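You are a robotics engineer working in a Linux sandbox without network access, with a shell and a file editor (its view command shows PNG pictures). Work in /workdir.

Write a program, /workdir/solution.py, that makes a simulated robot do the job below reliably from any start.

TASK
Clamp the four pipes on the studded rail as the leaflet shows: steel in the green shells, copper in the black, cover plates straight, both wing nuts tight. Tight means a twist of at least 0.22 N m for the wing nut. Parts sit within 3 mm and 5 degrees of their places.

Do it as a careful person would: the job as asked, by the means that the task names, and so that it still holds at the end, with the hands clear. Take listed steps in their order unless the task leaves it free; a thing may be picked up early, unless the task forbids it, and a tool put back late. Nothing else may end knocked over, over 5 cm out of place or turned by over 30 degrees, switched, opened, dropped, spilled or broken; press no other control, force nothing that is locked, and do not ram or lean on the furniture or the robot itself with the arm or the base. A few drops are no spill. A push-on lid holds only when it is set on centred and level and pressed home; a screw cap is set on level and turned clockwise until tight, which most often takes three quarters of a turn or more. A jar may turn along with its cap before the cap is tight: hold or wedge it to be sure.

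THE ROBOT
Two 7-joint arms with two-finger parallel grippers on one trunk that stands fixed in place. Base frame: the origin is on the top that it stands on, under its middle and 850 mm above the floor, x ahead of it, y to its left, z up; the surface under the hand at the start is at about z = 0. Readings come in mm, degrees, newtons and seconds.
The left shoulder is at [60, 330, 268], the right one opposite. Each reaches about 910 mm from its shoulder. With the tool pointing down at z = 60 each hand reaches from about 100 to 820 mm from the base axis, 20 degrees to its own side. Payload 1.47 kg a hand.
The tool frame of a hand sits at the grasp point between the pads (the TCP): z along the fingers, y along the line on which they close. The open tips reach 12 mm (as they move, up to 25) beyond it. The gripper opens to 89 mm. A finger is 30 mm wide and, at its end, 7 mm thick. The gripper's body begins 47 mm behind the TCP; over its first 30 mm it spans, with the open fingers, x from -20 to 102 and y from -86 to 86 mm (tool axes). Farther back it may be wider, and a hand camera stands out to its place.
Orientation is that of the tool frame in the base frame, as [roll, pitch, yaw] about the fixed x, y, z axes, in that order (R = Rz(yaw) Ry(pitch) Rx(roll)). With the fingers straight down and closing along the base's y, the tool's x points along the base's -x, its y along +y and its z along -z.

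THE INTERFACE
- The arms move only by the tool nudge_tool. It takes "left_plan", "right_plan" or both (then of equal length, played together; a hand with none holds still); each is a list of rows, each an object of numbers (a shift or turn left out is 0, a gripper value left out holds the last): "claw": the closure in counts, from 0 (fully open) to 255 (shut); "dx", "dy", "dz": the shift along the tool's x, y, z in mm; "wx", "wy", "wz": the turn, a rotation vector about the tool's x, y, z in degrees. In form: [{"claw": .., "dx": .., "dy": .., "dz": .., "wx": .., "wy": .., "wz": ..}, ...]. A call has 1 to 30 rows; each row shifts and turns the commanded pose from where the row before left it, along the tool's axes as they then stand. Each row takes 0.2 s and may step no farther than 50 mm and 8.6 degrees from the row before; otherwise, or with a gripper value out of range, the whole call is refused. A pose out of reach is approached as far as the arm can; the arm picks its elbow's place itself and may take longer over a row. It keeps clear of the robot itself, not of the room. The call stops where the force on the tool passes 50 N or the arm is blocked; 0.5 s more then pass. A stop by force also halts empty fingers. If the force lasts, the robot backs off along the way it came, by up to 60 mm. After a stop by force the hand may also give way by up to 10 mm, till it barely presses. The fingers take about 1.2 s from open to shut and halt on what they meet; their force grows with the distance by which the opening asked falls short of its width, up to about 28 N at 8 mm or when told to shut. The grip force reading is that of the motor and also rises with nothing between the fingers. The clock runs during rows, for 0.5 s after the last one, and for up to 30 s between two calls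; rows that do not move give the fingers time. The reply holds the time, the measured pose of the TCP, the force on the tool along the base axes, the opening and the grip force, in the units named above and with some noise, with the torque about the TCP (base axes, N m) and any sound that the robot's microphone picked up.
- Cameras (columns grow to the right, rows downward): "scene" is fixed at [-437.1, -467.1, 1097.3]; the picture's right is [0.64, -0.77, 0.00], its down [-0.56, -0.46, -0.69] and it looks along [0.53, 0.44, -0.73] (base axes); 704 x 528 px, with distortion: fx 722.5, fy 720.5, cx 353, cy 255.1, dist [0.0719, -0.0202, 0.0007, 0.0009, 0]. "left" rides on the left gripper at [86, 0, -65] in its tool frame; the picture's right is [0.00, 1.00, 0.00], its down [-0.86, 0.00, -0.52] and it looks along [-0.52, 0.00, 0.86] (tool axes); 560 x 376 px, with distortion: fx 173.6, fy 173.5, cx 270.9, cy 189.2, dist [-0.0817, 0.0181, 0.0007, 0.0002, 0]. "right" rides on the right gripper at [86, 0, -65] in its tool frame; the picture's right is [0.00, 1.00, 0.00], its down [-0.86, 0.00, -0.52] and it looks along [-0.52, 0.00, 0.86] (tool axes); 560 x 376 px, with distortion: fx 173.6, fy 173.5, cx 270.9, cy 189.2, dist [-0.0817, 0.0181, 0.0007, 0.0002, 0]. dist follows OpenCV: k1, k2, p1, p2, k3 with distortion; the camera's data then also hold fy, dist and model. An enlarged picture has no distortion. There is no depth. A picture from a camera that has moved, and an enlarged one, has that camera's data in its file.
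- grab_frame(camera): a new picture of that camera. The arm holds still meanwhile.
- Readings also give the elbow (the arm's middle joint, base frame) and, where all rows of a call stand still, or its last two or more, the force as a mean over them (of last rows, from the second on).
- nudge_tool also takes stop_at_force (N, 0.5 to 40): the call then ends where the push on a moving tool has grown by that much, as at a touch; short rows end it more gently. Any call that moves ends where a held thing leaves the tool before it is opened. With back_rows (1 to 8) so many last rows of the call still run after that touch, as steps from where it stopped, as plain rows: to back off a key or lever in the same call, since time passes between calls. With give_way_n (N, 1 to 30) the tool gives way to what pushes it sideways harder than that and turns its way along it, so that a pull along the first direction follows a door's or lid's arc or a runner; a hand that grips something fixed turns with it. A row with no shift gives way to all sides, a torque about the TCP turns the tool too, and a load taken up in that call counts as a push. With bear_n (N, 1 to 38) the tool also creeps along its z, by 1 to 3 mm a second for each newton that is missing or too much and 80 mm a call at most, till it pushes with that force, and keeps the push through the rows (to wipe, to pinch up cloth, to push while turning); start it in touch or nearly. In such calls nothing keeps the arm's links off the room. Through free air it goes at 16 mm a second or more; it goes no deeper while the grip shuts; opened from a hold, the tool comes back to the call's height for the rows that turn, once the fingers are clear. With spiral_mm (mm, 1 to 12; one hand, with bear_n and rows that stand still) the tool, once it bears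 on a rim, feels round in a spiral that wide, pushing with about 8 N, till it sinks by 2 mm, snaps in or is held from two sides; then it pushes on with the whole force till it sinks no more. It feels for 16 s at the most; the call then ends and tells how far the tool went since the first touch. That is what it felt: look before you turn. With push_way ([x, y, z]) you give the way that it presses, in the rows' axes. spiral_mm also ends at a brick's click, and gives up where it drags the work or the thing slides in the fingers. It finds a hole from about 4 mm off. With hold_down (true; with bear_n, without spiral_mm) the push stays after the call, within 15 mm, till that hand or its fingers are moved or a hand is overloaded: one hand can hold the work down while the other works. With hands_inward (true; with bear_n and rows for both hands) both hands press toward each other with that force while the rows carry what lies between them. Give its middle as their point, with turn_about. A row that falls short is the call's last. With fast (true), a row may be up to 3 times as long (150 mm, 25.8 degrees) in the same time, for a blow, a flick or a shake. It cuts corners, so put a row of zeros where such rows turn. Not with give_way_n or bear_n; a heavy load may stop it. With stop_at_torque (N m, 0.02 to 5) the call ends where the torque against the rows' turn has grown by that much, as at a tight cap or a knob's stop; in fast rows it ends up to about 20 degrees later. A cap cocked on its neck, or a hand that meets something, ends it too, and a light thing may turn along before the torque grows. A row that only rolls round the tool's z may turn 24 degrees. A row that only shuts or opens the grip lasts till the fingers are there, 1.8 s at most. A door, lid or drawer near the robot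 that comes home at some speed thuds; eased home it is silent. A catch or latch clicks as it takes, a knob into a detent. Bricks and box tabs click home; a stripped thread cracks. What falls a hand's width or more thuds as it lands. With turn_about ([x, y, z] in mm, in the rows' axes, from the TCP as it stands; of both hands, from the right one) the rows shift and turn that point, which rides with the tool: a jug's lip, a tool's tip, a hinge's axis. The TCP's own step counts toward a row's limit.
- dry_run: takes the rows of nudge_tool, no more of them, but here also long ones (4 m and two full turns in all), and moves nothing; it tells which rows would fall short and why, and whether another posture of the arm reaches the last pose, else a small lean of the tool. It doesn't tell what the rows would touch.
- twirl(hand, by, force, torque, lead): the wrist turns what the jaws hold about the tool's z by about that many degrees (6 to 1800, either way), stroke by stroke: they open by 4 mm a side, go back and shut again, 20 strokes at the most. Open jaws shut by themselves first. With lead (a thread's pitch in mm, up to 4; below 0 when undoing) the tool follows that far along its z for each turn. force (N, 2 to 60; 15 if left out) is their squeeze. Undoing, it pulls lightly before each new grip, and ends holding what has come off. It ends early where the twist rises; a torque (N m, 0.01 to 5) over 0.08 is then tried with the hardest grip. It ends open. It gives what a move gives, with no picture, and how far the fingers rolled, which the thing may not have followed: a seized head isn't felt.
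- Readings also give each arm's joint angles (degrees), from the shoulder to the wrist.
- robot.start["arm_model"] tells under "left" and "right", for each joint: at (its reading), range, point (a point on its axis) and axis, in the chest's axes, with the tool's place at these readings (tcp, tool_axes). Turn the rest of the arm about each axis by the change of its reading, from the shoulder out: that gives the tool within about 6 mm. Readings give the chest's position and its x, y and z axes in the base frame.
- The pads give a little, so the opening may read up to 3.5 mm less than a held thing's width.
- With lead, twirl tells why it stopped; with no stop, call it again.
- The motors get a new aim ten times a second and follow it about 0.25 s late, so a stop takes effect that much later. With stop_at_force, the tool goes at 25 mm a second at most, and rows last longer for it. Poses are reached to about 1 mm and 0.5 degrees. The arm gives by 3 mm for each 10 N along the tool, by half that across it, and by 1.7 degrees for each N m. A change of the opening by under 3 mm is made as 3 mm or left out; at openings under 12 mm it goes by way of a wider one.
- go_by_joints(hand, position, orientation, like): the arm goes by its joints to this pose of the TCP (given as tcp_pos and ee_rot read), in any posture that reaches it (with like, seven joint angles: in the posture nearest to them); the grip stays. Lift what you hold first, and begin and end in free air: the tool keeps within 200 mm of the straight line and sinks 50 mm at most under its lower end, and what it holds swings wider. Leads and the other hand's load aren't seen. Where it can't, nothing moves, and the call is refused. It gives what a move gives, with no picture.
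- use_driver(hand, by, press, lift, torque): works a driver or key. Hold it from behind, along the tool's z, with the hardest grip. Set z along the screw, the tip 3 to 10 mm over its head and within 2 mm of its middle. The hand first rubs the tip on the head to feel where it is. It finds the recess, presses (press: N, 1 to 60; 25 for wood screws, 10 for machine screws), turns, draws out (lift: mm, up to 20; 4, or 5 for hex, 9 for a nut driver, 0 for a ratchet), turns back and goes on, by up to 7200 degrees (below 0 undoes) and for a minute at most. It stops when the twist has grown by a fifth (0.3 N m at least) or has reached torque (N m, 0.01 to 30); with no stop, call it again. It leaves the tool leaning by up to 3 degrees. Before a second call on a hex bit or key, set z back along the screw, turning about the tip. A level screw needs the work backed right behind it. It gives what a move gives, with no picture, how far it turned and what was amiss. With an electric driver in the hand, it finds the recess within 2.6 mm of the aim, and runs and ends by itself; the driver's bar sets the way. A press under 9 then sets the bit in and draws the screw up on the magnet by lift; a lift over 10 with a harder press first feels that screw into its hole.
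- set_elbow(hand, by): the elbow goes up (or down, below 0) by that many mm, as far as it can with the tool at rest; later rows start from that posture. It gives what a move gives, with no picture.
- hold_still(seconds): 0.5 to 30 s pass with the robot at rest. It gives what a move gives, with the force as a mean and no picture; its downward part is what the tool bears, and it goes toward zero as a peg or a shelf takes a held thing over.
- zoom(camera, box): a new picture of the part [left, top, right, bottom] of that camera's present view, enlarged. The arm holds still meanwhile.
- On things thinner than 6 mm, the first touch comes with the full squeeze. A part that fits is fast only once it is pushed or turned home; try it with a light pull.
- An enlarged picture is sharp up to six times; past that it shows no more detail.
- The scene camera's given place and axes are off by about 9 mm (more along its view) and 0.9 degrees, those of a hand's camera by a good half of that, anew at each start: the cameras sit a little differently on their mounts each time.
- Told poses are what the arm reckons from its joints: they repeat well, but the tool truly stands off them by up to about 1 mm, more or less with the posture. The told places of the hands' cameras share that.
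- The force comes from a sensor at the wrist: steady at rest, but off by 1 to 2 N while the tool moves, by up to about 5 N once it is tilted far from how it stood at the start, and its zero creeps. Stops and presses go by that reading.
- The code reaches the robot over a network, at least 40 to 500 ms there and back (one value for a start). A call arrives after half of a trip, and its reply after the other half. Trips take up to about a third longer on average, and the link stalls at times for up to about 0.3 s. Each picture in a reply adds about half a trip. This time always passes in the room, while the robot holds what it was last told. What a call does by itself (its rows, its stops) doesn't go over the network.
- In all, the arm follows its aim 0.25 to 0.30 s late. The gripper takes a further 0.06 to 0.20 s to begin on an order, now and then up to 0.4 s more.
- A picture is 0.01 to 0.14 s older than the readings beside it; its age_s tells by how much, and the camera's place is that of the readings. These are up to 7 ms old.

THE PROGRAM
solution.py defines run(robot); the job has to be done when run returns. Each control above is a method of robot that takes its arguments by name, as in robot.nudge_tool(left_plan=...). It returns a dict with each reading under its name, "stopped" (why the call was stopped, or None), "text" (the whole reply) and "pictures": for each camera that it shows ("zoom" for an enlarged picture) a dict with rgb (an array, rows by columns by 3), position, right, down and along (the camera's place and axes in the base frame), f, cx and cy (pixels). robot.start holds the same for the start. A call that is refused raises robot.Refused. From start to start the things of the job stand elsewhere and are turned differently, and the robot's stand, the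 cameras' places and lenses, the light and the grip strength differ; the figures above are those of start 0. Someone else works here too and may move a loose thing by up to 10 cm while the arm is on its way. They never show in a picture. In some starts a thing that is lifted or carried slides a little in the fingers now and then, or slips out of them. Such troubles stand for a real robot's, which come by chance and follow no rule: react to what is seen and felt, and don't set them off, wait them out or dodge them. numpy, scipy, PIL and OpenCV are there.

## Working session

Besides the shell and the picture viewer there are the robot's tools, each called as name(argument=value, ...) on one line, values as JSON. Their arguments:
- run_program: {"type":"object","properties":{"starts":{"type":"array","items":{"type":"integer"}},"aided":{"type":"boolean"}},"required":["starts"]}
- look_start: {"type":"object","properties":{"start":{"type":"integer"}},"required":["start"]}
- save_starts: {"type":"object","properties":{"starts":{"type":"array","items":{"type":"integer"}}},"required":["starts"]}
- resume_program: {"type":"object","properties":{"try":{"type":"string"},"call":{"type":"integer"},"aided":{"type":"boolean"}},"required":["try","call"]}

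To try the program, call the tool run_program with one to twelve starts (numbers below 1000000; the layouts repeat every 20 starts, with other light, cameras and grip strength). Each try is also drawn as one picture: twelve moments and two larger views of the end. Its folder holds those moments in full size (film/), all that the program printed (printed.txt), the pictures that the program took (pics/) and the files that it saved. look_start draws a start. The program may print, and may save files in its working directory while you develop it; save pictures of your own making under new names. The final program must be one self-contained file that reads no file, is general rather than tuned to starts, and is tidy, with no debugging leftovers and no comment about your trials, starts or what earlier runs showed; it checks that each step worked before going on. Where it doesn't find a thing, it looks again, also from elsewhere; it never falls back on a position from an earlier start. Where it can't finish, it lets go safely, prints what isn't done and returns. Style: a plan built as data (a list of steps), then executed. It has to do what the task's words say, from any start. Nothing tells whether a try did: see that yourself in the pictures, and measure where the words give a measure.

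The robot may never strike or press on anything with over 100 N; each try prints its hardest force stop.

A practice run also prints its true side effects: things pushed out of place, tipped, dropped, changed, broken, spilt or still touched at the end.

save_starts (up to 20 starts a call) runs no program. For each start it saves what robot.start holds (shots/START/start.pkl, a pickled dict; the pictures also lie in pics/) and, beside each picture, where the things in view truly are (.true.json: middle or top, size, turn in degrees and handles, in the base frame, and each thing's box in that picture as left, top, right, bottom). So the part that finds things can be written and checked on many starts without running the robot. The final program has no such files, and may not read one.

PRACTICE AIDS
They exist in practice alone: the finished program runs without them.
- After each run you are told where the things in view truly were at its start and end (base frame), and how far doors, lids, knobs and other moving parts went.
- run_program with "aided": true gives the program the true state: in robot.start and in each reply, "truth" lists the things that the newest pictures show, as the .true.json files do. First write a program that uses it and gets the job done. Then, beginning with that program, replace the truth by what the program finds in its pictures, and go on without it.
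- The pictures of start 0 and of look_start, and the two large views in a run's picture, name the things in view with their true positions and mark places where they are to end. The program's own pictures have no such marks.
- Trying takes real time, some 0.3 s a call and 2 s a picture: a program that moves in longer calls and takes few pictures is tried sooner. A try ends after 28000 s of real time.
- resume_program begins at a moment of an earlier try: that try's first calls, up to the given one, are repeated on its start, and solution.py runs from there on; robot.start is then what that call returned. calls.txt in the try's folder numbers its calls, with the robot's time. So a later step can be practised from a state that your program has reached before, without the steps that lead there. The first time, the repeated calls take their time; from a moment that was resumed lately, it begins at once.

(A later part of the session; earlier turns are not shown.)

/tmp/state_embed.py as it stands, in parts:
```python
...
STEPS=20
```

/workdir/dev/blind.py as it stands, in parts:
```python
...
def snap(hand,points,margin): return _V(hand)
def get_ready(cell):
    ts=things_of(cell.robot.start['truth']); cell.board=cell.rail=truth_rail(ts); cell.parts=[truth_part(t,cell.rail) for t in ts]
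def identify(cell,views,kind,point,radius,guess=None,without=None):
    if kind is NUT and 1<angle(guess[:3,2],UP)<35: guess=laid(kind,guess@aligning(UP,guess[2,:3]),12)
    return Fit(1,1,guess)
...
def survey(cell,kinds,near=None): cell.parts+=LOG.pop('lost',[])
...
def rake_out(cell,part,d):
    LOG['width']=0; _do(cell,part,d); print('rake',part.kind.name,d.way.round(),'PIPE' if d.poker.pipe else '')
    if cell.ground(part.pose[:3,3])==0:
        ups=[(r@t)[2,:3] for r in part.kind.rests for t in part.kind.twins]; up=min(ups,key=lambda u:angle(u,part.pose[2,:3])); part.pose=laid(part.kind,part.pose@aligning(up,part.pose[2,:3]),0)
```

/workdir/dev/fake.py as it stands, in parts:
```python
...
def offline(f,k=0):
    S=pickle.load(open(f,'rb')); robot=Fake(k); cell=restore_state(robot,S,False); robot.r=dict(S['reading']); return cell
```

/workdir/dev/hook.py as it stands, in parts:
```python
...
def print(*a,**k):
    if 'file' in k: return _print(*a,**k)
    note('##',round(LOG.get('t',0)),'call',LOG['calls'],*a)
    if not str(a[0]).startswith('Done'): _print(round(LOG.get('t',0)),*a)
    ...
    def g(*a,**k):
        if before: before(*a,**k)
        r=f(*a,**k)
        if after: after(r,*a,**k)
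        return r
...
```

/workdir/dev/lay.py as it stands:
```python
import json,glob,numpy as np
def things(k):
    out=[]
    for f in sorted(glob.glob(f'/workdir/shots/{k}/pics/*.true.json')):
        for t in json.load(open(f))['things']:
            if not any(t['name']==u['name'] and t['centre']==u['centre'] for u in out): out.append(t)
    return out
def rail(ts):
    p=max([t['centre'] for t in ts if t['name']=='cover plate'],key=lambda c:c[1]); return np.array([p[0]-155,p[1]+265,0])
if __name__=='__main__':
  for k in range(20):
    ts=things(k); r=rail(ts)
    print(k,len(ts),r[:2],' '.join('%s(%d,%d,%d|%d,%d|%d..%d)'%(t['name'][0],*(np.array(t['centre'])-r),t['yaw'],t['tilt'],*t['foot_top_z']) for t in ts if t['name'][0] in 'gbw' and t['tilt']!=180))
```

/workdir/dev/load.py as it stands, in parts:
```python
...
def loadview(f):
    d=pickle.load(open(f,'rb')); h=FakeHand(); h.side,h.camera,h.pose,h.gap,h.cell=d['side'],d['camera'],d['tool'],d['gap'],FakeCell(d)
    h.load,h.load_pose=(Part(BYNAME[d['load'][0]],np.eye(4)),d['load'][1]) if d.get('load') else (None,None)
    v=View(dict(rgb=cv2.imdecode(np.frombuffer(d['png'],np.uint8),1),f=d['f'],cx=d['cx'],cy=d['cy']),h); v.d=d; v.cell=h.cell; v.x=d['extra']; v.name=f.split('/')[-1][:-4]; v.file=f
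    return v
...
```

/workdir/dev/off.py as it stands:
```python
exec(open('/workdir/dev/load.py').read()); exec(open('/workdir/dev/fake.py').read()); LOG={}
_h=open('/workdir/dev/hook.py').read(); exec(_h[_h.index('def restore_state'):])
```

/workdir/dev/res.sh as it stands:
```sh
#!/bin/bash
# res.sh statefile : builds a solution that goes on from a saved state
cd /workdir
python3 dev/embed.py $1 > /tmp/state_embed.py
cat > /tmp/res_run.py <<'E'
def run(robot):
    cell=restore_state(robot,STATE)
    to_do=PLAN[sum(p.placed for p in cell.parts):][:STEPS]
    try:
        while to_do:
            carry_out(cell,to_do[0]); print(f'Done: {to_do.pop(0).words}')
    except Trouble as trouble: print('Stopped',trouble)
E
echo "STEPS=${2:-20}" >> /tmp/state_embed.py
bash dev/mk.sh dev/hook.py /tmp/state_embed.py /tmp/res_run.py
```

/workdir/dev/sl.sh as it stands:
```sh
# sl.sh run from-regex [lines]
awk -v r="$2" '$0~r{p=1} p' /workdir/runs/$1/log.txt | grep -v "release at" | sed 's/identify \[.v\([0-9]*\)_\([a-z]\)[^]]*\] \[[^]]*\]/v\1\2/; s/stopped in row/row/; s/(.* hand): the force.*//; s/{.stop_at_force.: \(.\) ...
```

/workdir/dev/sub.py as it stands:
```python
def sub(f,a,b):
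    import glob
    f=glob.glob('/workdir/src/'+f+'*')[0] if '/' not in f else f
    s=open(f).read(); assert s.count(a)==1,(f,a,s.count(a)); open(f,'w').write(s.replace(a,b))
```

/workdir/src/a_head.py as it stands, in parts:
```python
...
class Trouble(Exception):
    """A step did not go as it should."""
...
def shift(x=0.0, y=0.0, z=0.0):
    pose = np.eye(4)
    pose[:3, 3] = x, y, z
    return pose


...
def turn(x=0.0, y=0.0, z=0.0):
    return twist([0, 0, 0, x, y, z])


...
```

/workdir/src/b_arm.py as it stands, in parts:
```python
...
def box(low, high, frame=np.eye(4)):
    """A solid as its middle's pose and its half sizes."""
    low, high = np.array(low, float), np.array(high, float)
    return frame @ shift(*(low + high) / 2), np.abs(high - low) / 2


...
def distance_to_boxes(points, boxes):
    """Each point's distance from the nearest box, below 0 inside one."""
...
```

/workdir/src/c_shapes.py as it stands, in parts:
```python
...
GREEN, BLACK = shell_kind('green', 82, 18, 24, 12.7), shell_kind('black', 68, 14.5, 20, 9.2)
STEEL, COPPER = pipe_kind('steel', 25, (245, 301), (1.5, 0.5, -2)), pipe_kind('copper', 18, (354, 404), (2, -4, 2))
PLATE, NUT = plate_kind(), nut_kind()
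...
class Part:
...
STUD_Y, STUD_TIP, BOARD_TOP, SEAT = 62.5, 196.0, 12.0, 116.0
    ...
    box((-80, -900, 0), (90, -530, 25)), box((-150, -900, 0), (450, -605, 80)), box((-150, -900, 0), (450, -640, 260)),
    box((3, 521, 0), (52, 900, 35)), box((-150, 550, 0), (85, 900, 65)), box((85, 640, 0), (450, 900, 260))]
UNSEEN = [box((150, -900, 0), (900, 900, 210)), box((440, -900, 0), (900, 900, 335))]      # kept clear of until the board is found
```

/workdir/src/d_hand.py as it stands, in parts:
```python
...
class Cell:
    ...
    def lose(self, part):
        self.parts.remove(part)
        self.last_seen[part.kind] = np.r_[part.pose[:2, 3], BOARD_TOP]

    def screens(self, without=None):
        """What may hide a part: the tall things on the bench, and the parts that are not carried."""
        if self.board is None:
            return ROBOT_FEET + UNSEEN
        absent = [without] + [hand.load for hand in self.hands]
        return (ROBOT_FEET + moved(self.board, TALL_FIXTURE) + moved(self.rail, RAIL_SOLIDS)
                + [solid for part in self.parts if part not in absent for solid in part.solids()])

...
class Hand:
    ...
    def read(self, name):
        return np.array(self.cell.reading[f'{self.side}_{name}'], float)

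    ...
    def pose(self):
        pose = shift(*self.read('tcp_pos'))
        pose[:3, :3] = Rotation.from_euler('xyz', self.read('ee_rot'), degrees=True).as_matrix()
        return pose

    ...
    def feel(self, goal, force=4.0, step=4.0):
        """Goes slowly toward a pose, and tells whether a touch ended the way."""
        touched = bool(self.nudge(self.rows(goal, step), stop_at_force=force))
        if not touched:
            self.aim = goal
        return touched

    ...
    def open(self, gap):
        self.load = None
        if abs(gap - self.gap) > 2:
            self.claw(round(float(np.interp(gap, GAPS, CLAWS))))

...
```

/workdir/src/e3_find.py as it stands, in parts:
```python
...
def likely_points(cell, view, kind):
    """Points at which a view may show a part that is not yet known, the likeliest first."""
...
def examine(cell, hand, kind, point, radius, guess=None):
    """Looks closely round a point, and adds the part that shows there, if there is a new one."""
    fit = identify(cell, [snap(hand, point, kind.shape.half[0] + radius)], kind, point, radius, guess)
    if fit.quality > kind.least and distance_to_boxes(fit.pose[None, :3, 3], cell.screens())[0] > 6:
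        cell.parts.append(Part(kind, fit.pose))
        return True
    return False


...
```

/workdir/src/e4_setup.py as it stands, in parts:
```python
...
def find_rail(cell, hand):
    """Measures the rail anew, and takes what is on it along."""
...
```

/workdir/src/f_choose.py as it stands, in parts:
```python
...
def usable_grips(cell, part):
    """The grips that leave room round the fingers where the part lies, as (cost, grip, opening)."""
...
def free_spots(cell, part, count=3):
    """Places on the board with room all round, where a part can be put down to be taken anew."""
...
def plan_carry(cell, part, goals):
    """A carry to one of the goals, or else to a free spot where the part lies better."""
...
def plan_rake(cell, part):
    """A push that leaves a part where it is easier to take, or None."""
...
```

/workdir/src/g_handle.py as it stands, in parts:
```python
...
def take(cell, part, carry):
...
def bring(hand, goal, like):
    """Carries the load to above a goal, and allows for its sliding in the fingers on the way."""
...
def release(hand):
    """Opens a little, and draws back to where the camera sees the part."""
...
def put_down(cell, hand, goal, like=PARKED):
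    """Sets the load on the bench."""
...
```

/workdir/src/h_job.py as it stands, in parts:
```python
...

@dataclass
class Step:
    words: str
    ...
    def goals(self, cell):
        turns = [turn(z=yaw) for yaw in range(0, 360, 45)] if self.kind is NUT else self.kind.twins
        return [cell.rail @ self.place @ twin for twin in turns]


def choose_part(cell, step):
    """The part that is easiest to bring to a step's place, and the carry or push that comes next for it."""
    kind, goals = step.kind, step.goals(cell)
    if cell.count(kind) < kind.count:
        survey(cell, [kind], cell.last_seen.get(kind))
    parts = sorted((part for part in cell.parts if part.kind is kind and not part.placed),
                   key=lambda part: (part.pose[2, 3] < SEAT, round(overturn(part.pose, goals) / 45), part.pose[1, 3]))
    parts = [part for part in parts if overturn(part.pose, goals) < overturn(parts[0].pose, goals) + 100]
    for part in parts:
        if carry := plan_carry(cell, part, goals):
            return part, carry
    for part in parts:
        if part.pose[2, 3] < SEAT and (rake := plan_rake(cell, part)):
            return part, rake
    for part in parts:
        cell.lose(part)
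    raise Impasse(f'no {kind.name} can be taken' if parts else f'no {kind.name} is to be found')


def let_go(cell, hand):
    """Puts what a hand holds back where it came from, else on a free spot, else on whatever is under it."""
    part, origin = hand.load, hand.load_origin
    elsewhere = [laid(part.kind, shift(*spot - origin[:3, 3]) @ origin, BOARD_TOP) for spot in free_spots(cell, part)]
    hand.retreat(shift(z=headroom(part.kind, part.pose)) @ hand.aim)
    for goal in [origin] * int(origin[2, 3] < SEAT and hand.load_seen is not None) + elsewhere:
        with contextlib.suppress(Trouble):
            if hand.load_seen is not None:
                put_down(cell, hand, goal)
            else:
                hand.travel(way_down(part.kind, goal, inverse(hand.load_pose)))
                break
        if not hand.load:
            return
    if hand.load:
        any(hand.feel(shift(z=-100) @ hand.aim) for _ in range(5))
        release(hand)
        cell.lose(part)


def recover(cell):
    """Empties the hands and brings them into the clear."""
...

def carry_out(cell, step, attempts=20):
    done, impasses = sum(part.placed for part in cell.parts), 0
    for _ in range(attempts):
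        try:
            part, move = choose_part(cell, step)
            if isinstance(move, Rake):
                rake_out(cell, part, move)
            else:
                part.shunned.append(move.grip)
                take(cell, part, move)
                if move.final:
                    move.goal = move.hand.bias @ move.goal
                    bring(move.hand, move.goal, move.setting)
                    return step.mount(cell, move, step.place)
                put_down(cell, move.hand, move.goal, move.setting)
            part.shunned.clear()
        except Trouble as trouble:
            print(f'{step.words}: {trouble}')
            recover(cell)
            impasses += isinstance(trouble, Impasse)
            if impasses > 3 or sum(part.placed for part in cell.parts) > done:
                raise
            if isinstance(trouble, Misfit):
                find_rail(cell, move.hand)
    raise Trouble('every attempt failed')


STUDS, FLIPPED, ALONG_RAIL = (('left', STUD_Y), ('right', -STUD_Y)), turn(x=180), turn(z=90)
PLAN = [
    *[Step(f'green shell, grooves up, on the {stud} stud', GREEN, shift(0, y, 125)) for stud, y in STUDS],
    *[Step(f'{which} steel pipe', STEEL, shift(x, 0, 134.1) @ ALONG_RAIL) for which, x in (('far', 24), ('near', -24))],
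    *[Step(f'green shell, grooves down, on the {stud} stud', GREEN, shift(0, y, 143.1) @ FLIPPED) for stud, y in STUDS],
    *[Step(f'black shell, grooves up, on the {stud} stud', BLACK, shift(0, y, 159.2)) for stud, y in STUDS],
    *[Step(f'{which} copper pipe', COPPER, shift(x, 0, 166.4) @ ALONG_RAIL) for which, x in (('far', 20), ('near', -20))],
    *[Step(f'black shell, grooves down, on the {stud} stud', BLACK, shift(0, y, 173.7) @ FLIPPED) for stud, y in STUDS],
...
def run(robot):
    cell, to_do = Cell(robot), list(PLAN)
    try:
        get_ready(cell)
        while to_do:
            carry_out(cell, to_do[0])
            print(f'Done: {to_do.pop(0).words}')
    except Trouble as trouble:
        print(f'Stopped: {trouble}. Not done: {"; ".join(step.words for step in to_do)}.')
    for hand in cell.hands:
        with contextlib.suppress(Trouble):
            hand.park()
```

View /workdir/v/a.png

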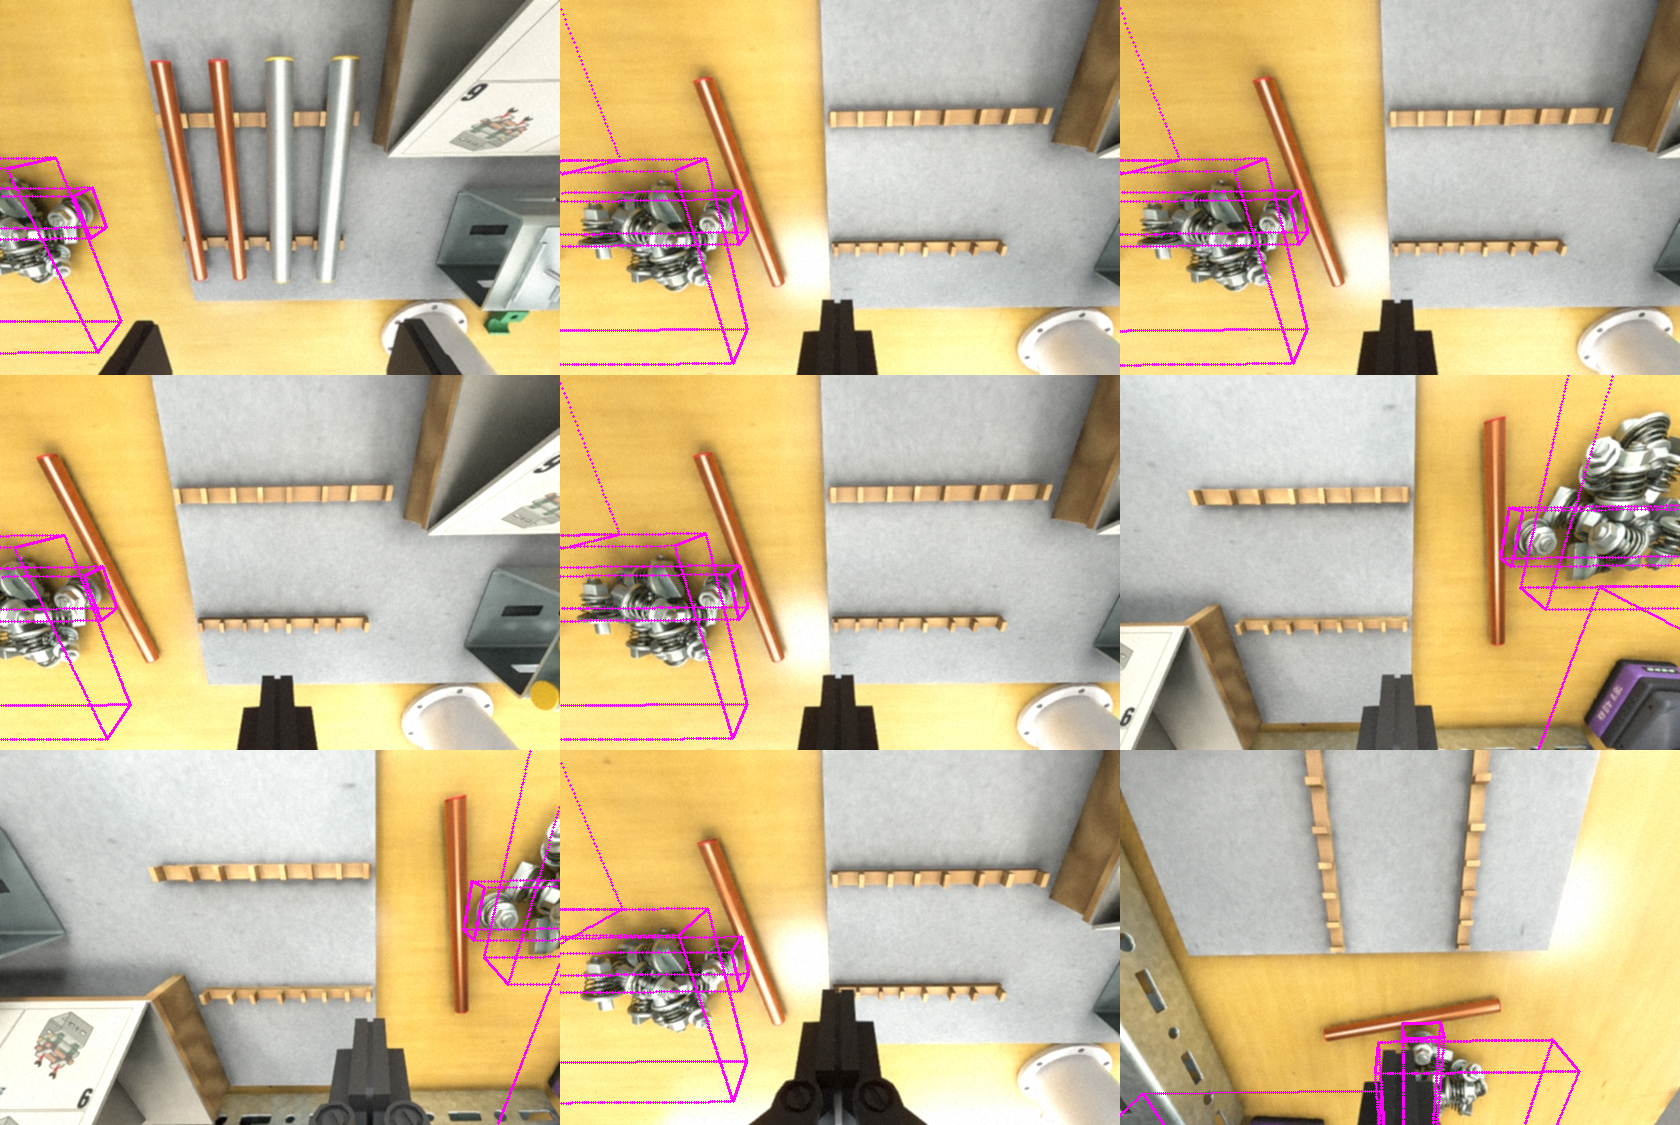

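```bash
cd /workdir; python3 - <<'E'
exec(open('dev/sub.py').read())
sub('h_',"""        if not hand.load:
            return
    if hand.load:
        any(hand.feel(shift(z=-100) @ hand.aim) for _ in range(5))
        release(hand)
        cell.lose(part)
""","""        if not hand.load:
            return
    any(hand.feel(shift(z=-100) @ hand.aim) for _ in range(5))
    release(hand)
    cell.lose(part)
""")
E
cat dev/fake.py; python3 - <<'E'
exec(open('/workdir/dev/off.py').read())
for n in ('077','099','113','132'):
    v=loadview(glob.glob(f'runs/040_start142/v{n}*')[0]); cell=v.cell
    for p in itertools.islice(likely_points(cell,v,COPPER),3):
        f=identify(cell,[v],COPPER,p,61); print(n,(p-cell.board[:3,3]).round(),'->',(f.pose[:3,3]-cell.board[:3,3]).round(1),np.degrees(np.arctan2(f.pose[1,0],f.pose[0,0])).round(1),'q %.2f'%f.quality, distance_to_boxes(f.pose[None,:3,3], cell.screens())[0])
        if f.quality>.2: pose=f.pose
st=sorted(glob.glob('runs/040_start142/s*_choose.pkl'))[-1]
cell=offline(st,2); part=Part(COPPER,pose); cell.parts.append(part)
u=usable_grips(cell,part); print(len(u),[(round(c,2),g.pose[:3,3].round(),o) for c,g,o in u[:5]])
c=plan_carry(cell,part,PLAN[9].goals(cell)); print(c and (c.hand.side,c.final))
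E
```

```text
import lay
class Fake:
    class Refused(Exception): pass
    def __init__(s,k):
        s.start=pickle.load(open(f'/workdir/shots/{k}/start.pkl','rb')); s.start['truth']=lay.things(k); s.r={k:v for k,v in s.start.items() if k not in('pictures','truth')}
        s.ch={h:Chain(s.start['arm_model'][h],shift(*s.start['chest position']),h=='left') for h in('left','right')}; s.n=0; s.verbose=False
    def set(s,h,q):
        T=s.ch[h].tool(q); s.r=dict(s.r); s.r[h+'_joint angles']=list(q); s.r[h+'_tcp_pos']=list(T[:3,3]); s.r[h+'_ee_rot']=list(Rotation.from_matrix(T[:3,:3]).as_euler('xyz',degrees=True)); s.r['stopped']=None; s.r['text']=''
        return s.r
    def go_by_joints(s,hand,position,orientation,like):
        s.r['time_s']+=1+np.abs(np.array(like)-s.r[hand+'_joint angles']).max()/45
        if s.verbose: print('   go',hand,np.round(position),np.round(like))
        return s.set(hand,like)
    def nudge_tool(s,left_plan=None,right_plan=None,**o):
        h='left' if left_plan else 'right'; q=np.array(s.r[h+'_joint angles']); T=s.ch[h].tool(q)
        for r in left_plan or right_plan:
            T=T@twist([r.get(k,0) for k in('dx','dy','dz','wx','wy','wz')]); q=s.ch[h].solve(T,[q])[0][0]
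            if 'claw' in r: s.r[h+'_finger_gap']=float(np.interp(r['claw'],CLAWS[::-1],GAPS[::-1])) if r['claw']<255 else LOG.get('width',0)
        return s.set(h,q)
    def zoom(s,camera,box): return dict(pictures=dict(zoom=dict(rgb=np.zeros((375,560,3),np.uint8),f=500,cx=280,cy=187)))

def restore(v,k):
    """A cell on the stand-in in the state of a saved view."""
    robot=Fake(k); cell=Cell(robot); cell.board,cell.rail,cell.parts=v.cell.board,v.cell.rail,v.cell.parts
    for i,h in enumerate(cell.hands):
        if 'joints' in v.d: q=v.d['joints'][i]
        else:
            B=np.array([p[:3,3] for p,_ in v.d['robot'][20*i:20*i+20]])
            if h.side==v.hand.side:
                Q,ok=h.chain.solve(v.tool,USUAL_POSTURE+50*np.random.default_rng(1).normal(0,1,(1500,7))); Q=Q[ok&(h.chain.slack(Q)>0)]
                e=np.abs(h.chain.balls(Q)[0][:,:20]-B).max((1,2)); q=Q[e.argmin()]
            else: q=PARKED
        cell.reading=robot.set(h.side,q); h.aim=h.pose
    return robot,cell
def why(h,q):
    c,r=h.balls(np.array([q]),h.body()); link=np.r_[h.chain.ball_link,np.full(len(h.body()),7)]; m,far,near=link>1,link>4,link<3
    oc,orr=h.other.balls(h.other.joints[None],h.other.body())
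    return 'bench %.0f other %.0f mast %.0f self %.0f slack %.0f'%((distance_to_boxes(c[:,m],h.cell.solids())-r[m]).min(),distance_between_balls(c,r,oc[0],orr)[0],distance_between_balls(c[:,m],r[m],MAST_BALLS[:,:3],MAST_BALLS[:,3])[0],distance_between_balls(c[:,far],r[far],c[:,near],r[near])[0],h.chain.slack(q))
def offline(f,k=0):
    S=pickle.load(open(f,'rb')); robot=Fake(k); cell=restore_state(robot,S,False); robot.r=dict(S['reading']); return cell
077 [ 66. 511.  20.] -> [ 43.7 513.1   9. ] 9.5 q 0.32 7.8690796
077 [129. 523.  20.] -> [ 74.9 511.8  21.7] 11.1 q 0.02 24.342287
077 [  0. 496.  20.] -> [ 58.2 511.9  21.2] 13.8 q 0.04 10.799201
099 [ 45. 502.  20.] -> [ 43.5 513.6   9. ] 9.1 q 0.31 7.3342896
099 [120. 517.  20.] -> [ 64.2 510.9   9. ] 10.8 q 0.01 15.520667
099 [-21. 487.  20.] -> [ 45.1 505.1  14.6] 14.3 q 0.29 15.896423
113 [114. 520.  20.] -> [ 70.8 509.8  14.7] 15.3 q 0.02 21.547
113 [-24. 496.  20.] -> [ 13.1 499.3   9. ] 12.5 q 0.02 21.712463
113 [ 42. 508.  20.] -> [ 43.6 513.7   9. ] 11.5 q 0.30 7.306946
132 [ -3. 496.  20.] -> [ 43.9 514.    9. ] 10.8 q 0.10 6.9386597
132 [120. 517.  20.] -> [ 49.7 500.2  14.2] 6.8 q 0.06 20.803955
132 [ 57. 505.  20.] -> [ 43.7 514.1   9. ] 10.8 q 0.10 6.904907
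0 []
None
```

```bash
cd /workdir; python3 - <<'E'
exec(open('dev/sub.py').read())
sub('c_',"""    box((3, 521, 0), (52, 900, 35)), box((-150, 550, 0), (85, 900, 65)), box((85, 640, 0), (450, 900, 260))]""",
"""    box((5, 523, 0), (50, 900, 30)), box((-150, 550, 0), (50, 900, 55)), box((-150, 575, 0), (85, 900, 70)),
    box((85, 640, 0), (450, 900, 260))]""")
exec(open('/workdir/dev/off.py').read())
st=sorted(glob.glob('runs/040_start142/s*_choose.pkl'))[-1]
cell=offline(st,2); pose=cell.board@shift(43.7,512.5,9)@turn(z=10); part=Part(COPPER,pose); cell.parts.append(part)
u=usable_grips(cell,part); print(len(u),[(round(c,2),g.pose[:3,3].round(),o) for c,g,o in u[:5]])
c=plan_carry(cell,part,PLAN[9].goals(cell)); print(c and (c.hand.side,c.final))
t=time.time(); r=plan_rake(cell,part); print(r and (r.hand.side,r.way),time.time()-t)
print(free_spots(cell,part))
E
```

```text
6 [(np.float64(6.88), array([48.,  0., 23.]), 26), (np.float64(6.88), array([48.,  0., 23.]), 26), (np.float64(7.52), array([49.,  0., 24.]), 26), (np.float64(7.52), array([49.,  0., 24.]), 26), (np.float64(8.18), array([49.,  0., 24.]), 34)]
None
('left', array([120.  ,  -0.07,   0.01])) 0.6460204124450684
[]
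```

```bash
cd /workdir; cat runs/040_start156/printed.txt | head -30; bash dev/sl.sh 040_start156 "camera" 60; python3 dev/lay.py | cut -c1-330
```

```text
543 black shell, grooves down, on the right stud: no black shell can be taken
560 black shell, grooves down, on the right stud: no black shell can be taken
566 black shell, grooves down, on the right stud: no black shell can be taken
570 black shell, grooves down, on the right stud: no black shell can be taken
570 Stopped: no black shell can be taken. Not done: black shell, grooves down, on the right stud; cover plate on the left stud; cover plate on the right stud; wing nut tight on the left stud; wing nut tight on the right stud.
 camera right [1.3 0.2 1.5 0.2 0.1 -0.7]
 camera left [3.4 -1.3 -5.7 0.2 0.3 -0.1]
 rail ['v006_viewrail-r', 'v007_viewrail-r', 'v008_viewrail-r', 'v009_viewrail-r'] [234.3 150.4 -0.7] -0.2 q 0.37
 rail ['v006_viewrail-r', 'v007_viewrail-r', 'v008_viewrail-r', 'v009_viewrail-r'] [234.3 150.4 -0.7] -0.2 q 0.37
 rail ['v006_viewrail-r', 'v007_viewrail-r', 'v008_viewrail-r', 'v009_viewrail-r'] [234 150.5 -0.6] 0.1 q 0.38
 rail ['v010_viewrail-l', 'v011_viewrail-l', 'v012_viewrail-l', 'v013_viewrail-l'] [234.3 149.7 -0.9] 0.1 q 0.37
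 rail ['v010_viewrail-l', 'v011_viewrail-l', 'v012_viewrail-l', 'v013_viewrail-l'] [234.3 149.7 -0.9] 0.1 q 0.37
 rail ['v010_viewrail-l', 'v011_viewrail-l', 'v012_viewrail-l', 'v013_viewrail-l'] [233.8 149.7 -0.7] 0.0 q 0.39
 v015e -> [154.6 -265.4 23.4] yaw -0.1 up [0 -0 1.] q 0.55 err [-1.4 0.1 -0.6] (yaw -90.0 tilt 0)
 v016e -> [154.5 -330.4 23.4] yaw -0.0 up [0 -0 1.] q 0.57 err [-1.5 0 -0.6] (yaw -90.0 tilt 0)
 v017e -> [-46.9 -390.6 21 ] yaw -0.0 up [-0 0 -1.] q 0.83 err [-3 -0.2 0 ] (yaw -90.0 tilt 180)
 v018e -> [-46.6 -250 21 ] yaw -0.0 up [-0 0 1.] q 0.69 err [-2.6 0.4 0 ] (yaw -90.0 tilt 0)
 v019e -> [-46.7 -320.3 21 ] yaw -0.0 up [-0 -0 -1.] q 0.86 err [-2.8 0.2 0 ] (yaw -90.0 tilt 180)
 v020e -> [34.4 -163 21 ] yaw 50.0 up [-0 -0 1.] q 0.62 err [-1.6 0.4 -0 ] (yaw -40.0 tilt 0)
 v021e -> [241.9 -376.4 19.2] yaw 52.7 up [-0 0 1.] q 0.69 err [-1.1 0 0.2] (yaw -37.0 tilt 0)
 v022e -> [55.2 -390.6 19.3] yaw -0.0 up [-0 -0 -1.] q 0.65 err [-1.8 -0.2 0.3] (yaw -90.0 tilt 180)
 v023e -> [63.5 -320.1 19.2] yaw 0.4 up [-0 -0 -1.] q 0.28 err [6.5 0.4 0.2] (yaw -90.0 tilt 180)
 v024e -> [249.7 -197.7 19.2] yaw -0.2 up [0 -0 -1.] q -0.08 err [6.7 178.7 0.2] (yaw -37.0 tilt 0)
 v025e -> [62.2 -432.9 10 ] yaw -162.4 up [-0.41 0.91 -0 ] q 0.46 err [-1.9 -0.5 1 ] (yaw -166.0 tilt 79)
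 v026e -> [281.7 -241.5 20 ] yaw -116.3 up [-0 1 -0.] q 0.40 err [-1.3 -0.1 0 ] (yaw -117.0 tilt 90)
 v028e -> [57 -320.3 19.3] yaw -0.1 up [0 -0 -1.] q 0.86 err [0 0.2 0.3] (yaw -90.0 tilt 180)
 v029e -> [58 -62 27.] yaw -88.9 up [0 1 -0.] q 0.33 err [-23 -26.6 8 ] (yaw -1.0 tilt 0)
 v031e -> [56.5 352.7 29 ] yaw -0.3 up [0 0 1.] q 0.26 err [0.5 -0.8 -0 ] (yaw 0.0 tilt 0)
 v032e -> [56.5 403.7 29 ] yaw 0.4 up [0 -0 1.] q 0.25 err [0.4 0.2 -0 ] (yaw 0.0 tilt 0)
 v033e -> [56.2 243.7 32.5] yaw -0.3 up [0 0 1.] q 0.28 err [0.2 -0.8 0.5] (yaw 0.0 tilt 0)
 v034e -> [56.4 300.1 32.5] yaw 0.1 up [0 0 1.] q 0.27 err [0.3 -0.5 0.5] (yaw 0.0 tilt 0)
 take 57 green shell [-46.6 -250 21 ] right FINAL w 30.0 o 46 at [0.6 0 2.3] lean 15 -> 15 goal [-0.1 62.5 125 ] tip 0
 v035r -> [-44.2 -250.5 21 ] yaw -0.1 up [-0 -0 1.] q 0.73 err [-0.3 -0.1 -0 ] (yaw -90.0 tilt 0)
 gap 30.1 force [0.6 0.5 -0.6] [-0 0 -0.1 0 -0.1 0 ]
 in hand 36 [0.1 -0.3 0.1] [-0.3 -0 0.2] gap 30.1 err [-0.3 -0.2 -0 ] (yaw -90.0 tilt 0)
 in hand 37 [0.1 -0.4 0.1] [-0.5 -0.1 0.3] gap 30.1 err [-0.9 0.3 -0.3] (yaw -90.0 tilt 0)
 move 72 {'bear_n': 4} [-0.1 0.1 -26.9] turn 0 gap 30 F [0.7 0 -0.9] 3.3s 
 move 73 {'bear_n': 4} [-0.1 0.1 -57.1] turn 0 gap 30 F [-0.1 -3 4.7] 6.8s 
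 on rail v038_measuremounted-r-green [-0.4 -0.1 -0 0 0 -0 ] q 0.56 err [-1.5 0.6 -0 ] (yaw -90.0 tilt 0)
 rail ['v038_measuremounted-r-green'] [233.2 150 -0 ] -0.3 q 0.33
## 125 call 77 Done: green shell, grooves up, on the left stud
 take 77 green shell [34.4 -163 21 ] right FINAL w 30.0 o 46 at [-10 0 -0.2] lean 0 -> 0 goal [0.1 -62.5 125 ] tip 0
 v039r -> [35.6 -163.6 21 ] yaw 49.9 up [0 -0 1.] q 0.76 err [-0.4 -0.1 -0 ] (yaw -40.0 tilt 0)
 gap 30.1 force [0.2 0 -0.3] [-0 0 -0.8 0 0 0 ]
 in hand 40 [-0 -0.3 0 ] [0.1 -0 0.1] gap 30.1 err [-0.1 -0.4 -0 ] (yaw -40.0 tilt 0)
 in hand 41 [-0 -0.5 0 ] [-0.1 -0 0.2] gap 30.1 err [-0.9 0.2 -0.4] (yaw -90.0 tilt 0)
 move 91 {'bear_n': 4} [0 -0.2 -24.1] turn 0 gap 30 F [0.1 0.2 -0.9] 3.3s 
 move 92 {'bear_n': 4} [-0.4 0.5 -54.8] turn -0 gap 30 F [0.3 0.1 -0.7] 6.7s 
 move 93 {'bear_n': 4} [0.4 -0.1 -4.4] turn 0 gap 30 F [-0.3 0.4 3.5] 2.4s 
 on rail v042_measuremounted-r-green [-0.2 -0.1 -0 0 -0 -0.1] q 0.55 err [-0.9 0.2 0 ] (yaw -90.0 tilt 0)
 rail ['v042_measuremounted-r-green'] [234.6 150 -0 ] 0.4 q 0.38
## 162 call 96 Done: green shell, grooves up, on the right stud
 take 96 steel pipe [56.2 243.7 32.5] left FINAL w 25.0 o 41 at [0 0 -7.8] lean 0 -> 0 goal [24 0 134.1] tip 0
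 v043r -> [55.8 242.7 32.5] yaw -0.3 up [0 0 1.] q 0.76 err [-0.2 -1.8 0.5] (yaw 0.0 tilt 0)
 gap 24.8 force [0 0.2 0.1] [-0.5 0 -0.3 0 -0 0 ]
 in hand 43 [0 0 0.] [0 0 0.] gap 24.8 err [-0.2 -1.3 0.5] (yaw 0.0 tilt 1)
REFUSED go_by_joints was refused: it found no way there; nothing moved {'hand': 'left', 'position': [573.3506075945634, 252.34635316243913, 569.964734
 in hand 43 [0 0 0.] [0 0 0.] gap 24.8 err [-0.4 0.4 0.1] (yaw 90.0 tilt 1)
 move 118 {'bear_n': 6} [0.4 -0.9 -11 ] turn 0 gap 25 F [-0.9 0.9 6 ] 3.3s 
 on rail v044_measuremounted-l-steel [0.4 1.3 0 -0 -0 0.4] q 1.48 err [-2 -0.5 0.1] (yaw 90.0 tilt 0)
 rail ['v044_measuremounted-l-steel'] [233.9 150.3 -0 ] -0.0 q 0.37
## 208 call 121 Done: far steel pipe
 take 121 steel pipe [56.4 300.1 32.5] left FINAL w 25.0 o 41 at [-1 0 -3.7] lean 15 -> 15 goal [-24 -0 134.1] tip 0
 v045r -> [56.2 299.1 32.5] yaw 0.1 up [0 0 1.] q 0.94 err [0.1 -1.5 0.5] (yaw 0.0 tilt 0)
 gap 24.8 force [0.8 -0.1 0.2] [-0.6 0 -0.3 0 0.1 0 ]
0 16 [235. 250.] g(22,-168,21|23,0|12..30) g(-129,-205,9|-2,0|0..18) b(-117,-75,16|-87,15|0..32) b(56,-250,19|-90,0|12..27) w(268,-322,20|8,90|12..28) w(192,-435,10|98,87|-6..26)
1 16 [235. 150.] g(-118,20,18|-42,14|0..36) g(-45,-250,21|-90,0|12..30) b(56,-180,19|-90,0|12..27) b(77,-245,19|-17,0|12..27) w(250,-286,20|23,90|12..28) w(133,-436,9|-138,80|-8..26)
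2 16 [235. 250.] g(-126,-28,17|-91,11|0..34) g(9,-160,21|-63,0|12..30) b(-121,-186,15|-92,14|0..31) b(-92,-130,19|-93,0|12..27) w(230,-435,10|100,86|-6..26) w(253,-301,20|3,90|6..34)
3 16 [235. 150.] g(-114,26,19|-118,14|0..38) g(-114,-253,19|110,14|0..38) b(56,-180,19|-90,0|12..27) b(251,-268,19|-13,0|12..27) w(169,-438,9|146,83|-7..25) w(261,-415,20|60,90|12..28)
4 16 [235. 150.] g(-129,-143,9|-1,0|0..18) g(-31,-208,21|-153,0|12..30) b(57,-158,19|-168,0|12..27) b(56,-250,19|-90,0|12..27) w(259,-421,20|-20,90|12..28) w(153,-380,20|17,90|12..28)
5 16 [285. 100.] g(-110,71,20|-112,15|0..40) g(-45,-250,21|-90,0|12..30) b(-85,-83,19|-13,0|12..27) b(27,-163,19|-159,0|12..27) w(186,-389,20|-175,90|12..28) w(245,-239,20|-33,90|12..28)
6 16 [285. 200.] g(-115,37,19|108,13|0..38) g(-27,-198,21|173,0|12..30) b(56,-180,19|-90,0|12..27) b(138,-433,17|-55,19|0..34) w(256,-416,20|-61,90|6..34) w(267,-356,20|152,90|6..34)
7 16 [285.  50.] g(-116,-154,18|-47,14|0..37) g(-45,-250,21|-90,0|12..30) b(261,-295,19|19,0|12..27) b(-114,-10,17|-77,16|0..34) w(33,-264,20|49,90|12..28) w(219,-226,20|178,90|12..28)
8 16 [235. 250.] g(-122,-407,9|-179,0|0..18) g(-45,-250,21|-90,0|12..30) b(25,-175,19|77,0|12..27) b(-89,-164,19|-103,0|12..27) w(240,-396,20|-61,90|12..28) w(50,-256,20|-115,90|12..28)
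9 16 [285. 100.] g(-118,-98,15|0,29|0..30) g(-84,-225,21|-70,0|12..30) b(34,-163,19|-36,0|12..27) b(237,-239,19|58,0|12..27) w(33,-245,20|18,90|6..34) w(280,-332,20|88,90|6..34)
10 16 [285. 150.] g(-57,-216,21|-14,0|12..30) g(-102,-110,21|30,0|12..30) b(-128,32,7|-177,0|0..15) b(121,-406,19|180,0|12..27) w(-23,-439,8|47,90|-6..22) w(260,-354,20|143,90|12..28)
11 16 [235. 150.] g(-89,-173,21|143,0|12..30) g(-100,-73,21|8,0|12..30) b(56,-180,19|-90,0|12..27) b(148,-420,19|16,0|12..27) w(245,-284,20|-141,90|12..28) w(-120,-301,8|-56,90|0..16)
12 16 [285.  50.] g(-45,-180,21|-90,0|12..30) g(-128,-280,9|177,0|0..18) b(-49,-246,19|-87,0|12..27) b(220,-437,16|-176,15|0..32) w(262,-286,20|-99,90|12..28) w(269,-368,20|116,90|12..28)
13 16 [285. 100.] g(-7,-132,21|85,0|12..30) g(-45,-250,21|-90,0|12..30) b(56,-180,19|-90,0|12..27) b(265,-254,19|11,0|12..27) w(256,-394,20|-117,90|12..28) w(186,-445,7|44,119|-5..19)
14 16 [235. 250.] g(-33,-214,21|-31,0|12..30) g(-121,-164,9|180,0|0..18) b(56,-180,19|-90,0|12..27) b(-113,-31,17|148,19|0..34) w(247,-313,20|-14,90|6..34) w(48,-254,20|144,90|6..34)
15 16 [285. 100.] g(245,-290,21|-155,0|12..30) g(-45,-250,21|-90,0|12..30) b(-111,-95,18|-111,17|0..36) b(21,-149,19|110,0|12..27) w(198,-436,10|-92,89|-6..25) w(241,-377,20|148,90|12..28)
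16 16 [235. 150.] g(35,-163,21|-40,0|12..30) g(-45,-250,21|-90,0|12..30) b(80,-35,19|-1,0|12..27) b(242,-376,19|-37,0|12..27) w(63,-432,9|-166,79|-8..27) w(282,-241,20|-117,90|12..28)
17 16 [285. 150.] g(-58,-143,21|76,0|12..30) g(-122,-73,18|-88,12|0..35) b(264,-415,19|103,0|12..27) b(59,-198,19|-102,0|12..27) w(89,-434,9|-174,82|-7..26) w(50,-155,20|179,90|12..28)
18 16 [285. 100.] g(53,-160,21|-139,0|12..30) g(-45,-250,21|-90,0|12..30) b(-96,38,19|-26,0|12..27) b(240,-434,17|171,16|0..34) w(248,-248,20|18,90|12..28) w(125,-421,20|-127,90|12..28)
19 16 [235. 150.] g(-103,-142,21|-102,0|12..30) g(-88,-238,21|59,0|12..30) b(-86,46,19|-14,0|12..27) b(256,-236,19|108,0|12..27) w(38,-251,20|52,90|12..28) w(275,-307,20|82,90|12..28)
```

```bash
cd /workdir; python3 - <<'E'
exec(open('dev/sub.py').read())
sub('e3_',"""    fit = identify(cell, [snap(hand, point, kind.shape.half[0] + radius)], kind, point, radius, guess)
    if fit.quality > kind.least and""","""    size = kind.shape.half[0]
    fit = identify(cell, [snap(hand, point, size + radius)], kind, point, radius, guess)
    if guess is None and not kind.cap_tint and 0.5 < fit.quality / kind.least < 1.8:      # perhaps only a piece of the part was met
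        fit = identify(cell, [snap(hand, fit.pose[:3, 3], 2 * size + 6)], kind, fit.pose[:3, 3], size + 6, fit.pose)
    if fit.quality > kind.least and""")
s=open('src/h_job.py').read()
a=s.index('@dataclass\nclass Step'); b=s.index('def choose_part')
step=s[a:b]
s=s[:a]+s[b:]
a=s.index('def carry_out'); b=s.index('STUDS, FLIPPED')
s=s[:a]+'''def draw_out(cell, attempts=6):
    """Rakes out the parts that the fingers cannot get at, while there is still a pipe to do it with."""
    kinds = BLACK, PLATE, NUT
    for _ in range(attempts):
        for kind in kinds:
            survey(cell, [kind], cell.last_seen.get(kind))
        trapped = [part for part in cell.parts if part.kind in kinds and part.pose[2, 3] < SEAT and not usable_grips(cell, part)]
        rakes = [(part, rake) for part in trapped if not (rake := plan_rake(cell, part)) or rake.poker.pipe]
        if not rakes:
            return
        part, rake = rakes[0]
        try:
            rake_out(cell, part, rake) if rake else cell.lose(part)
        except Trouble as trouble:
            print(f'raking: {trouble}')
            recover(cell)


@dataclass
class Chore:
    """A step that prepares others."""
    words: str
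    carry_out: object


@dataclass
class Step:
    """A step that mounts one part."""
    words: str
    kind: Kind
    place: np.ndarray       # in the rail's frame
    mount: object = lay_on

    def goals(self, cell):
        turns = [turn(z=yaw) for yaw in range(0, 360, 45)] if self.kind is NUT else self.kind.twins
        return [cell.rail @ self.place @ twin for twin in turns]

    def carry_out(self, cell, attempts=20):
        done, impasses = sum(part.placed for part in cell.parts), 0
        for _ in range(attempts):
            try:
                part, move = choose_part(cell, self)
                if isinstance(move, Rake):
                    rake_out(cell, part, move)
                else:
                    part.shunned.append(move.grip)
                    take(cell, part, move)
                    if move.final:
                        move.goal = move.hand.bias @ move.goal
                        bring(move.hand, move.goal, move.setting)
                        return self.mount(cell, move, self.place)
                    put_down(cell, move.hand, move.goal, move.setting)
                part.shunned.clear()
            except Trouble as trouble:
                print(f'{self.words}: {trouble}')
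                recover(cell)
                impasses += isinstance(trouble, Impasse)
                if impasses > 3 or sum(part.placed for part in cell.parts) > done:
                    raise
                if isinstance(trouble, Misfit):
                    find_rail(cell, move.hand)
        raise Trouble('every attempt failed')


'''+s[b:]
s=s.replace("PLAN = [\n","PLAN = [\n    Chore('board, rail and parts found', get_ready),\n")
s=s.replace("    *[Step(f'{which} copper pipe'","    Chore('parts drawn out of tight places', draw_out),\n    *[Step(f'{which} copper pipe'")
s=s.replace("""        get_ready(cell)
        while to_do:
            carry_out(cell, to_do[0])
""","""        while to_do:
            to_do[0].carry_out(cell)
""")
open('src/h_job.py','w').write(s)
sub('dev/res.sh',"to_do=PLAN[sum(p.placed for p in cell.parts):][:STEPS]","n=sum(p.placed for p in cell.parts); to_do=PLAN[n+1+(n>8):][:STEPS]")
sub('dev/res.sh',"carry_out(cell,to_do[0]);","to_do[0].carry_out(cell);")
E
cat dev/dry.py dev/blind.py; bash dev/sl.sh 040_start156 "take .* black" 200 | tail -32
```

```text
# run a dev script on the kinematic stand-in: dry.py layout files...
import sys,os
exec(open('/workdir/dev/load.py').read()); exec(open('/workdir/dev/fake.py').read())
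import shutil; D=os.environ.get('DRY','/tmp/dry'); shutil.rmtree(D,ignore_errors=True); os.makedirs(D); os.chdir(D)
LOG={'n':0,'label':'','truth':lay.things(int(sys.argv[1])),'calls':0}
for f in sys.argv[2:]: exec(compile(open('/workdir/dev/'+f).read(),f,'exec'))
run(Fake(int(sys.argv[1])))
# perception replaced by the model, for checking the logic and the ways offline
class _V:
    def __init__(s,hand): s.hand=hand; s.name='-'
def snap(hand,points,margin): return _V(hand)
def get_ready(cell):
    ts=things_of(cell.robot.start['truth']); cell.board=cell.rail=truth_rail(ts); cell.parts=[truth_part(t,cell.rail) for t in ts]
def identify(cell,views,kind,point,radius,guess=None,without=None):
    if kind is NUT and 1<angle(guess[:3,2],UP)<35: guess=laid(kind,guess@aligning(UP,guess[2,:3]),12)
    return Fit(1,1,guess)
def fit_on_rail(cell,view,part,pose): return Fit(1,1,pose)
def fit_rail(cell,views,rail,*a): return Fit(1,1,rail)
def seen_in_hand(hand,*a): return hand.load_pose
def feed_over_stud(hand,goal): hand.glide(goal@inverse(hand.load_pose))
_g=grasp
def grasp(hand,part,grip): LOG['width']=grip.width; _g(hand,part,grip)
def _nut(cell,carry,place):
    h=carry.hand; p=h.load; h.glide(carry.goal@inverse(h.load_pose)); release(h); p.pose=carry.goal; p.placed=True
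for _s in PLAN[-2:]: _s.mount=_nut
_co=carry_out
def carry_out(cell,step):
    try: _co(cell,step,6)
    except Trouble as e:
        survey(cell,[]); p=min((p for p in cell.parts if p.kind is step.kind and not p.placed),key=lambda p:overturn(p.pose,step.goals(cell))); print('FAILED',step.words,p.pose[:3,3]-cell.rail[:3,3]); p.pose=step.goals(cell)[0]; p.placed=True
def sink(hand,goal,distance): hand.glide(goal@inverse(hand.load_pose))
_lo=lay_on
def lay_on2(cell,carry,place):
    h=carry.hand; p=h.load; h.glide(carry.goal@inverse(h.load_pose)); release(h); p.pose=carry.goal; p.placed=True
for _s in PLAN: _s.mount=lay_on2
def survey(cell,kinds,near=None): cell.parts+=LOG.pop('lost',[])
def _lose(cell,p): cell.parts.remove(p); LOG.setdefault('lost',[]).append(p)
Cell.lose=_lose
_do=rake_out
def rake_out(cell,part,d):
    LOG['width']=0; _do(cell,part,d); print('rake',part.kind.name,d.way.round(),'PIPE' if d.poker.pipe else '')
    if cell.ground(part.pose[:3,3])==0:
        ups=[(r@t)[2,:3] for r in part.kind.rests for t in part.kind.twins]; up=min(ups,key=lambda u:angle(u,part.pose[2,:3])); part.pose=laid(part.kind,part.pose@aligning(up,part.pose[2,:3]),0)
 in hand 71 [0 0 0.] [0 0 0.] gap 17.5 err [-1.1 -0.7 -0.5] (yaw -90.0 tilt 0)
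 move 265 {'bear_n': 6} [0.1 -0.5 -12.5] turn 0 gap 18 F [-0.9 1.4 5.5] 3.4s 
 on rail v072_measuremounted-l-copper [-0.4 -0.2 0 0 -0 -0.1] q 1.33 err [-1.3 -0.4 0.4] (yaw -90.0 tilt 1)
 rail ['v072_measuremounted-l-copper'] [233.7 149.8 -0 ] -0.0 q 0.37
## 482 call 268 Done: far copper pipe
 take 268 copper pipe [56.5 403.7 29 ] left FINAL w 18.0 o 34 at [0 0 -7.8] lean 0 -> 0 goal [-20 -0 166.4] tip 0
 v073r -> [55.7 401.7 29 ] yaw 0.1 up [0 0 1.] q 0.66 err [-0.4 -1.8 -0 ] (yaw 0.0 tilt 0)
 gap 17.5 force [0.3 1.7 -0.3] [-0.5 0 0.2 0 0.1 0 ]
 in hand 73 [0 0 0.] [0 0 0.] gap 17.5 err [-0.4 -0.8 -0 ] (yaw 0.0 tilt 1)
 in hand 73 [0 0 0.] [0 0 0.] gap 17.5 err [-1 0.2 -0.4] (yaw -90.0 tilt 0)
 move 280 {'bear_n': 6} [0 -0.9 -12.2] turn -0 gap 18 F [-0.2 0.6 5.5] 3.3s 
 on rail v074_measuremounted-l-copper [0.4 0.1 0 -0 -0 -0.1] q 1.26 err [-0.7 -0.4 0.4] (yaw -90.0 tilt 0)
 rail ['v074_measuremounted-l-copper'] [234.2 149.9 -0 ] -0.1 q 0.33
## 509 call 283 Done: near copper pipe
 take 283 black shell [57 -320.3 19.3] right FINAL w 68.0 o 84 at [0 0 2.] lean 0 -> 0 goal [-0.1 62.5 173.7] tip 180
 v075r -> [56.8 -320.6 19.2] yaw -0.1 up [-0 0 -1.] q 0.77 err [-0.2 -0.1 0.2] (yaw -90.0 tilt 180)
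 gap 67.9 force [0.2 -0.2 -0.6] [-0.2 0 -0.7 0 0.1 0 ]
 in hand 76 [0 -0.4 0 ] [-0.5 -0 0.4] gap 67.9 err [-0.6 -0.1 0.3] (yaw -90.0 tilt 180)
 in hand 77 [-0 0 0.1] [-0.6 -0.1 0.3] gap 67.9 err [-0.3 0.3 0.4] (yaw -90.0 tilt 180)
 move 297 {'bear_n': 4} [0.5 -0.5 -26 ] turn 0 gap 68 F [0.2 -0.1 -0.8] 3.4s 
 move 298 {'bear_n': 4} [-0.4 0.5 -8.4] turn -0 gap 68 F [-0.2 1.3 3.1] 2.8s 
 on rail v078_measuremounted-r-black [-0.3 -0.1 0 0 0 0.2] q 0.66 err [-0.7 0.6 -0.3] (yaw -90.0 tilt 180)
 rail ['v078_measuremounted-r-black'] [233.6 149.9 -0 ] -0.3 q 0.42
## 543 call 301 Done: black shell, grooves down, on the left stud
## 543 call 301 black shell, grooves down, on the right stud: no black shell can be taken
 v080e -> [67.3 11.6 21.9] yaw 89.7 up [-0 -0.16 -0.99] q 0.42 err [-13.7 47.1 2.9] (yaw -1.0 tilt 0)
## 560 call 304 black shell, grooves down, on the right stud: no black shell can be taken
 v082e -> [73.9 -35.1 19.2] yaw 89.8 up [0 0 1.] q 0.37 err [-7.2 0.3 0.2] (yaw -1.0 tilt 0)
## 566 call 307 black shell, grooves down, on the right stud: no black shell can be taken
 v084e -> [70.5 -15.8 46 ] yaw 4.8 up [-1 -0 -0.] q 0.33 err [-10.5 19.6 27 ] (yaw -1.0 tilt 0)
## 570 call 310 black shell, grooves down, on the right stud: no black shell can be taken
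## 570 call 310 Stopped: no black shell can be taken Not done: black shell, grooves down, on the right stud; cover plate on the left stud; cover plate
```

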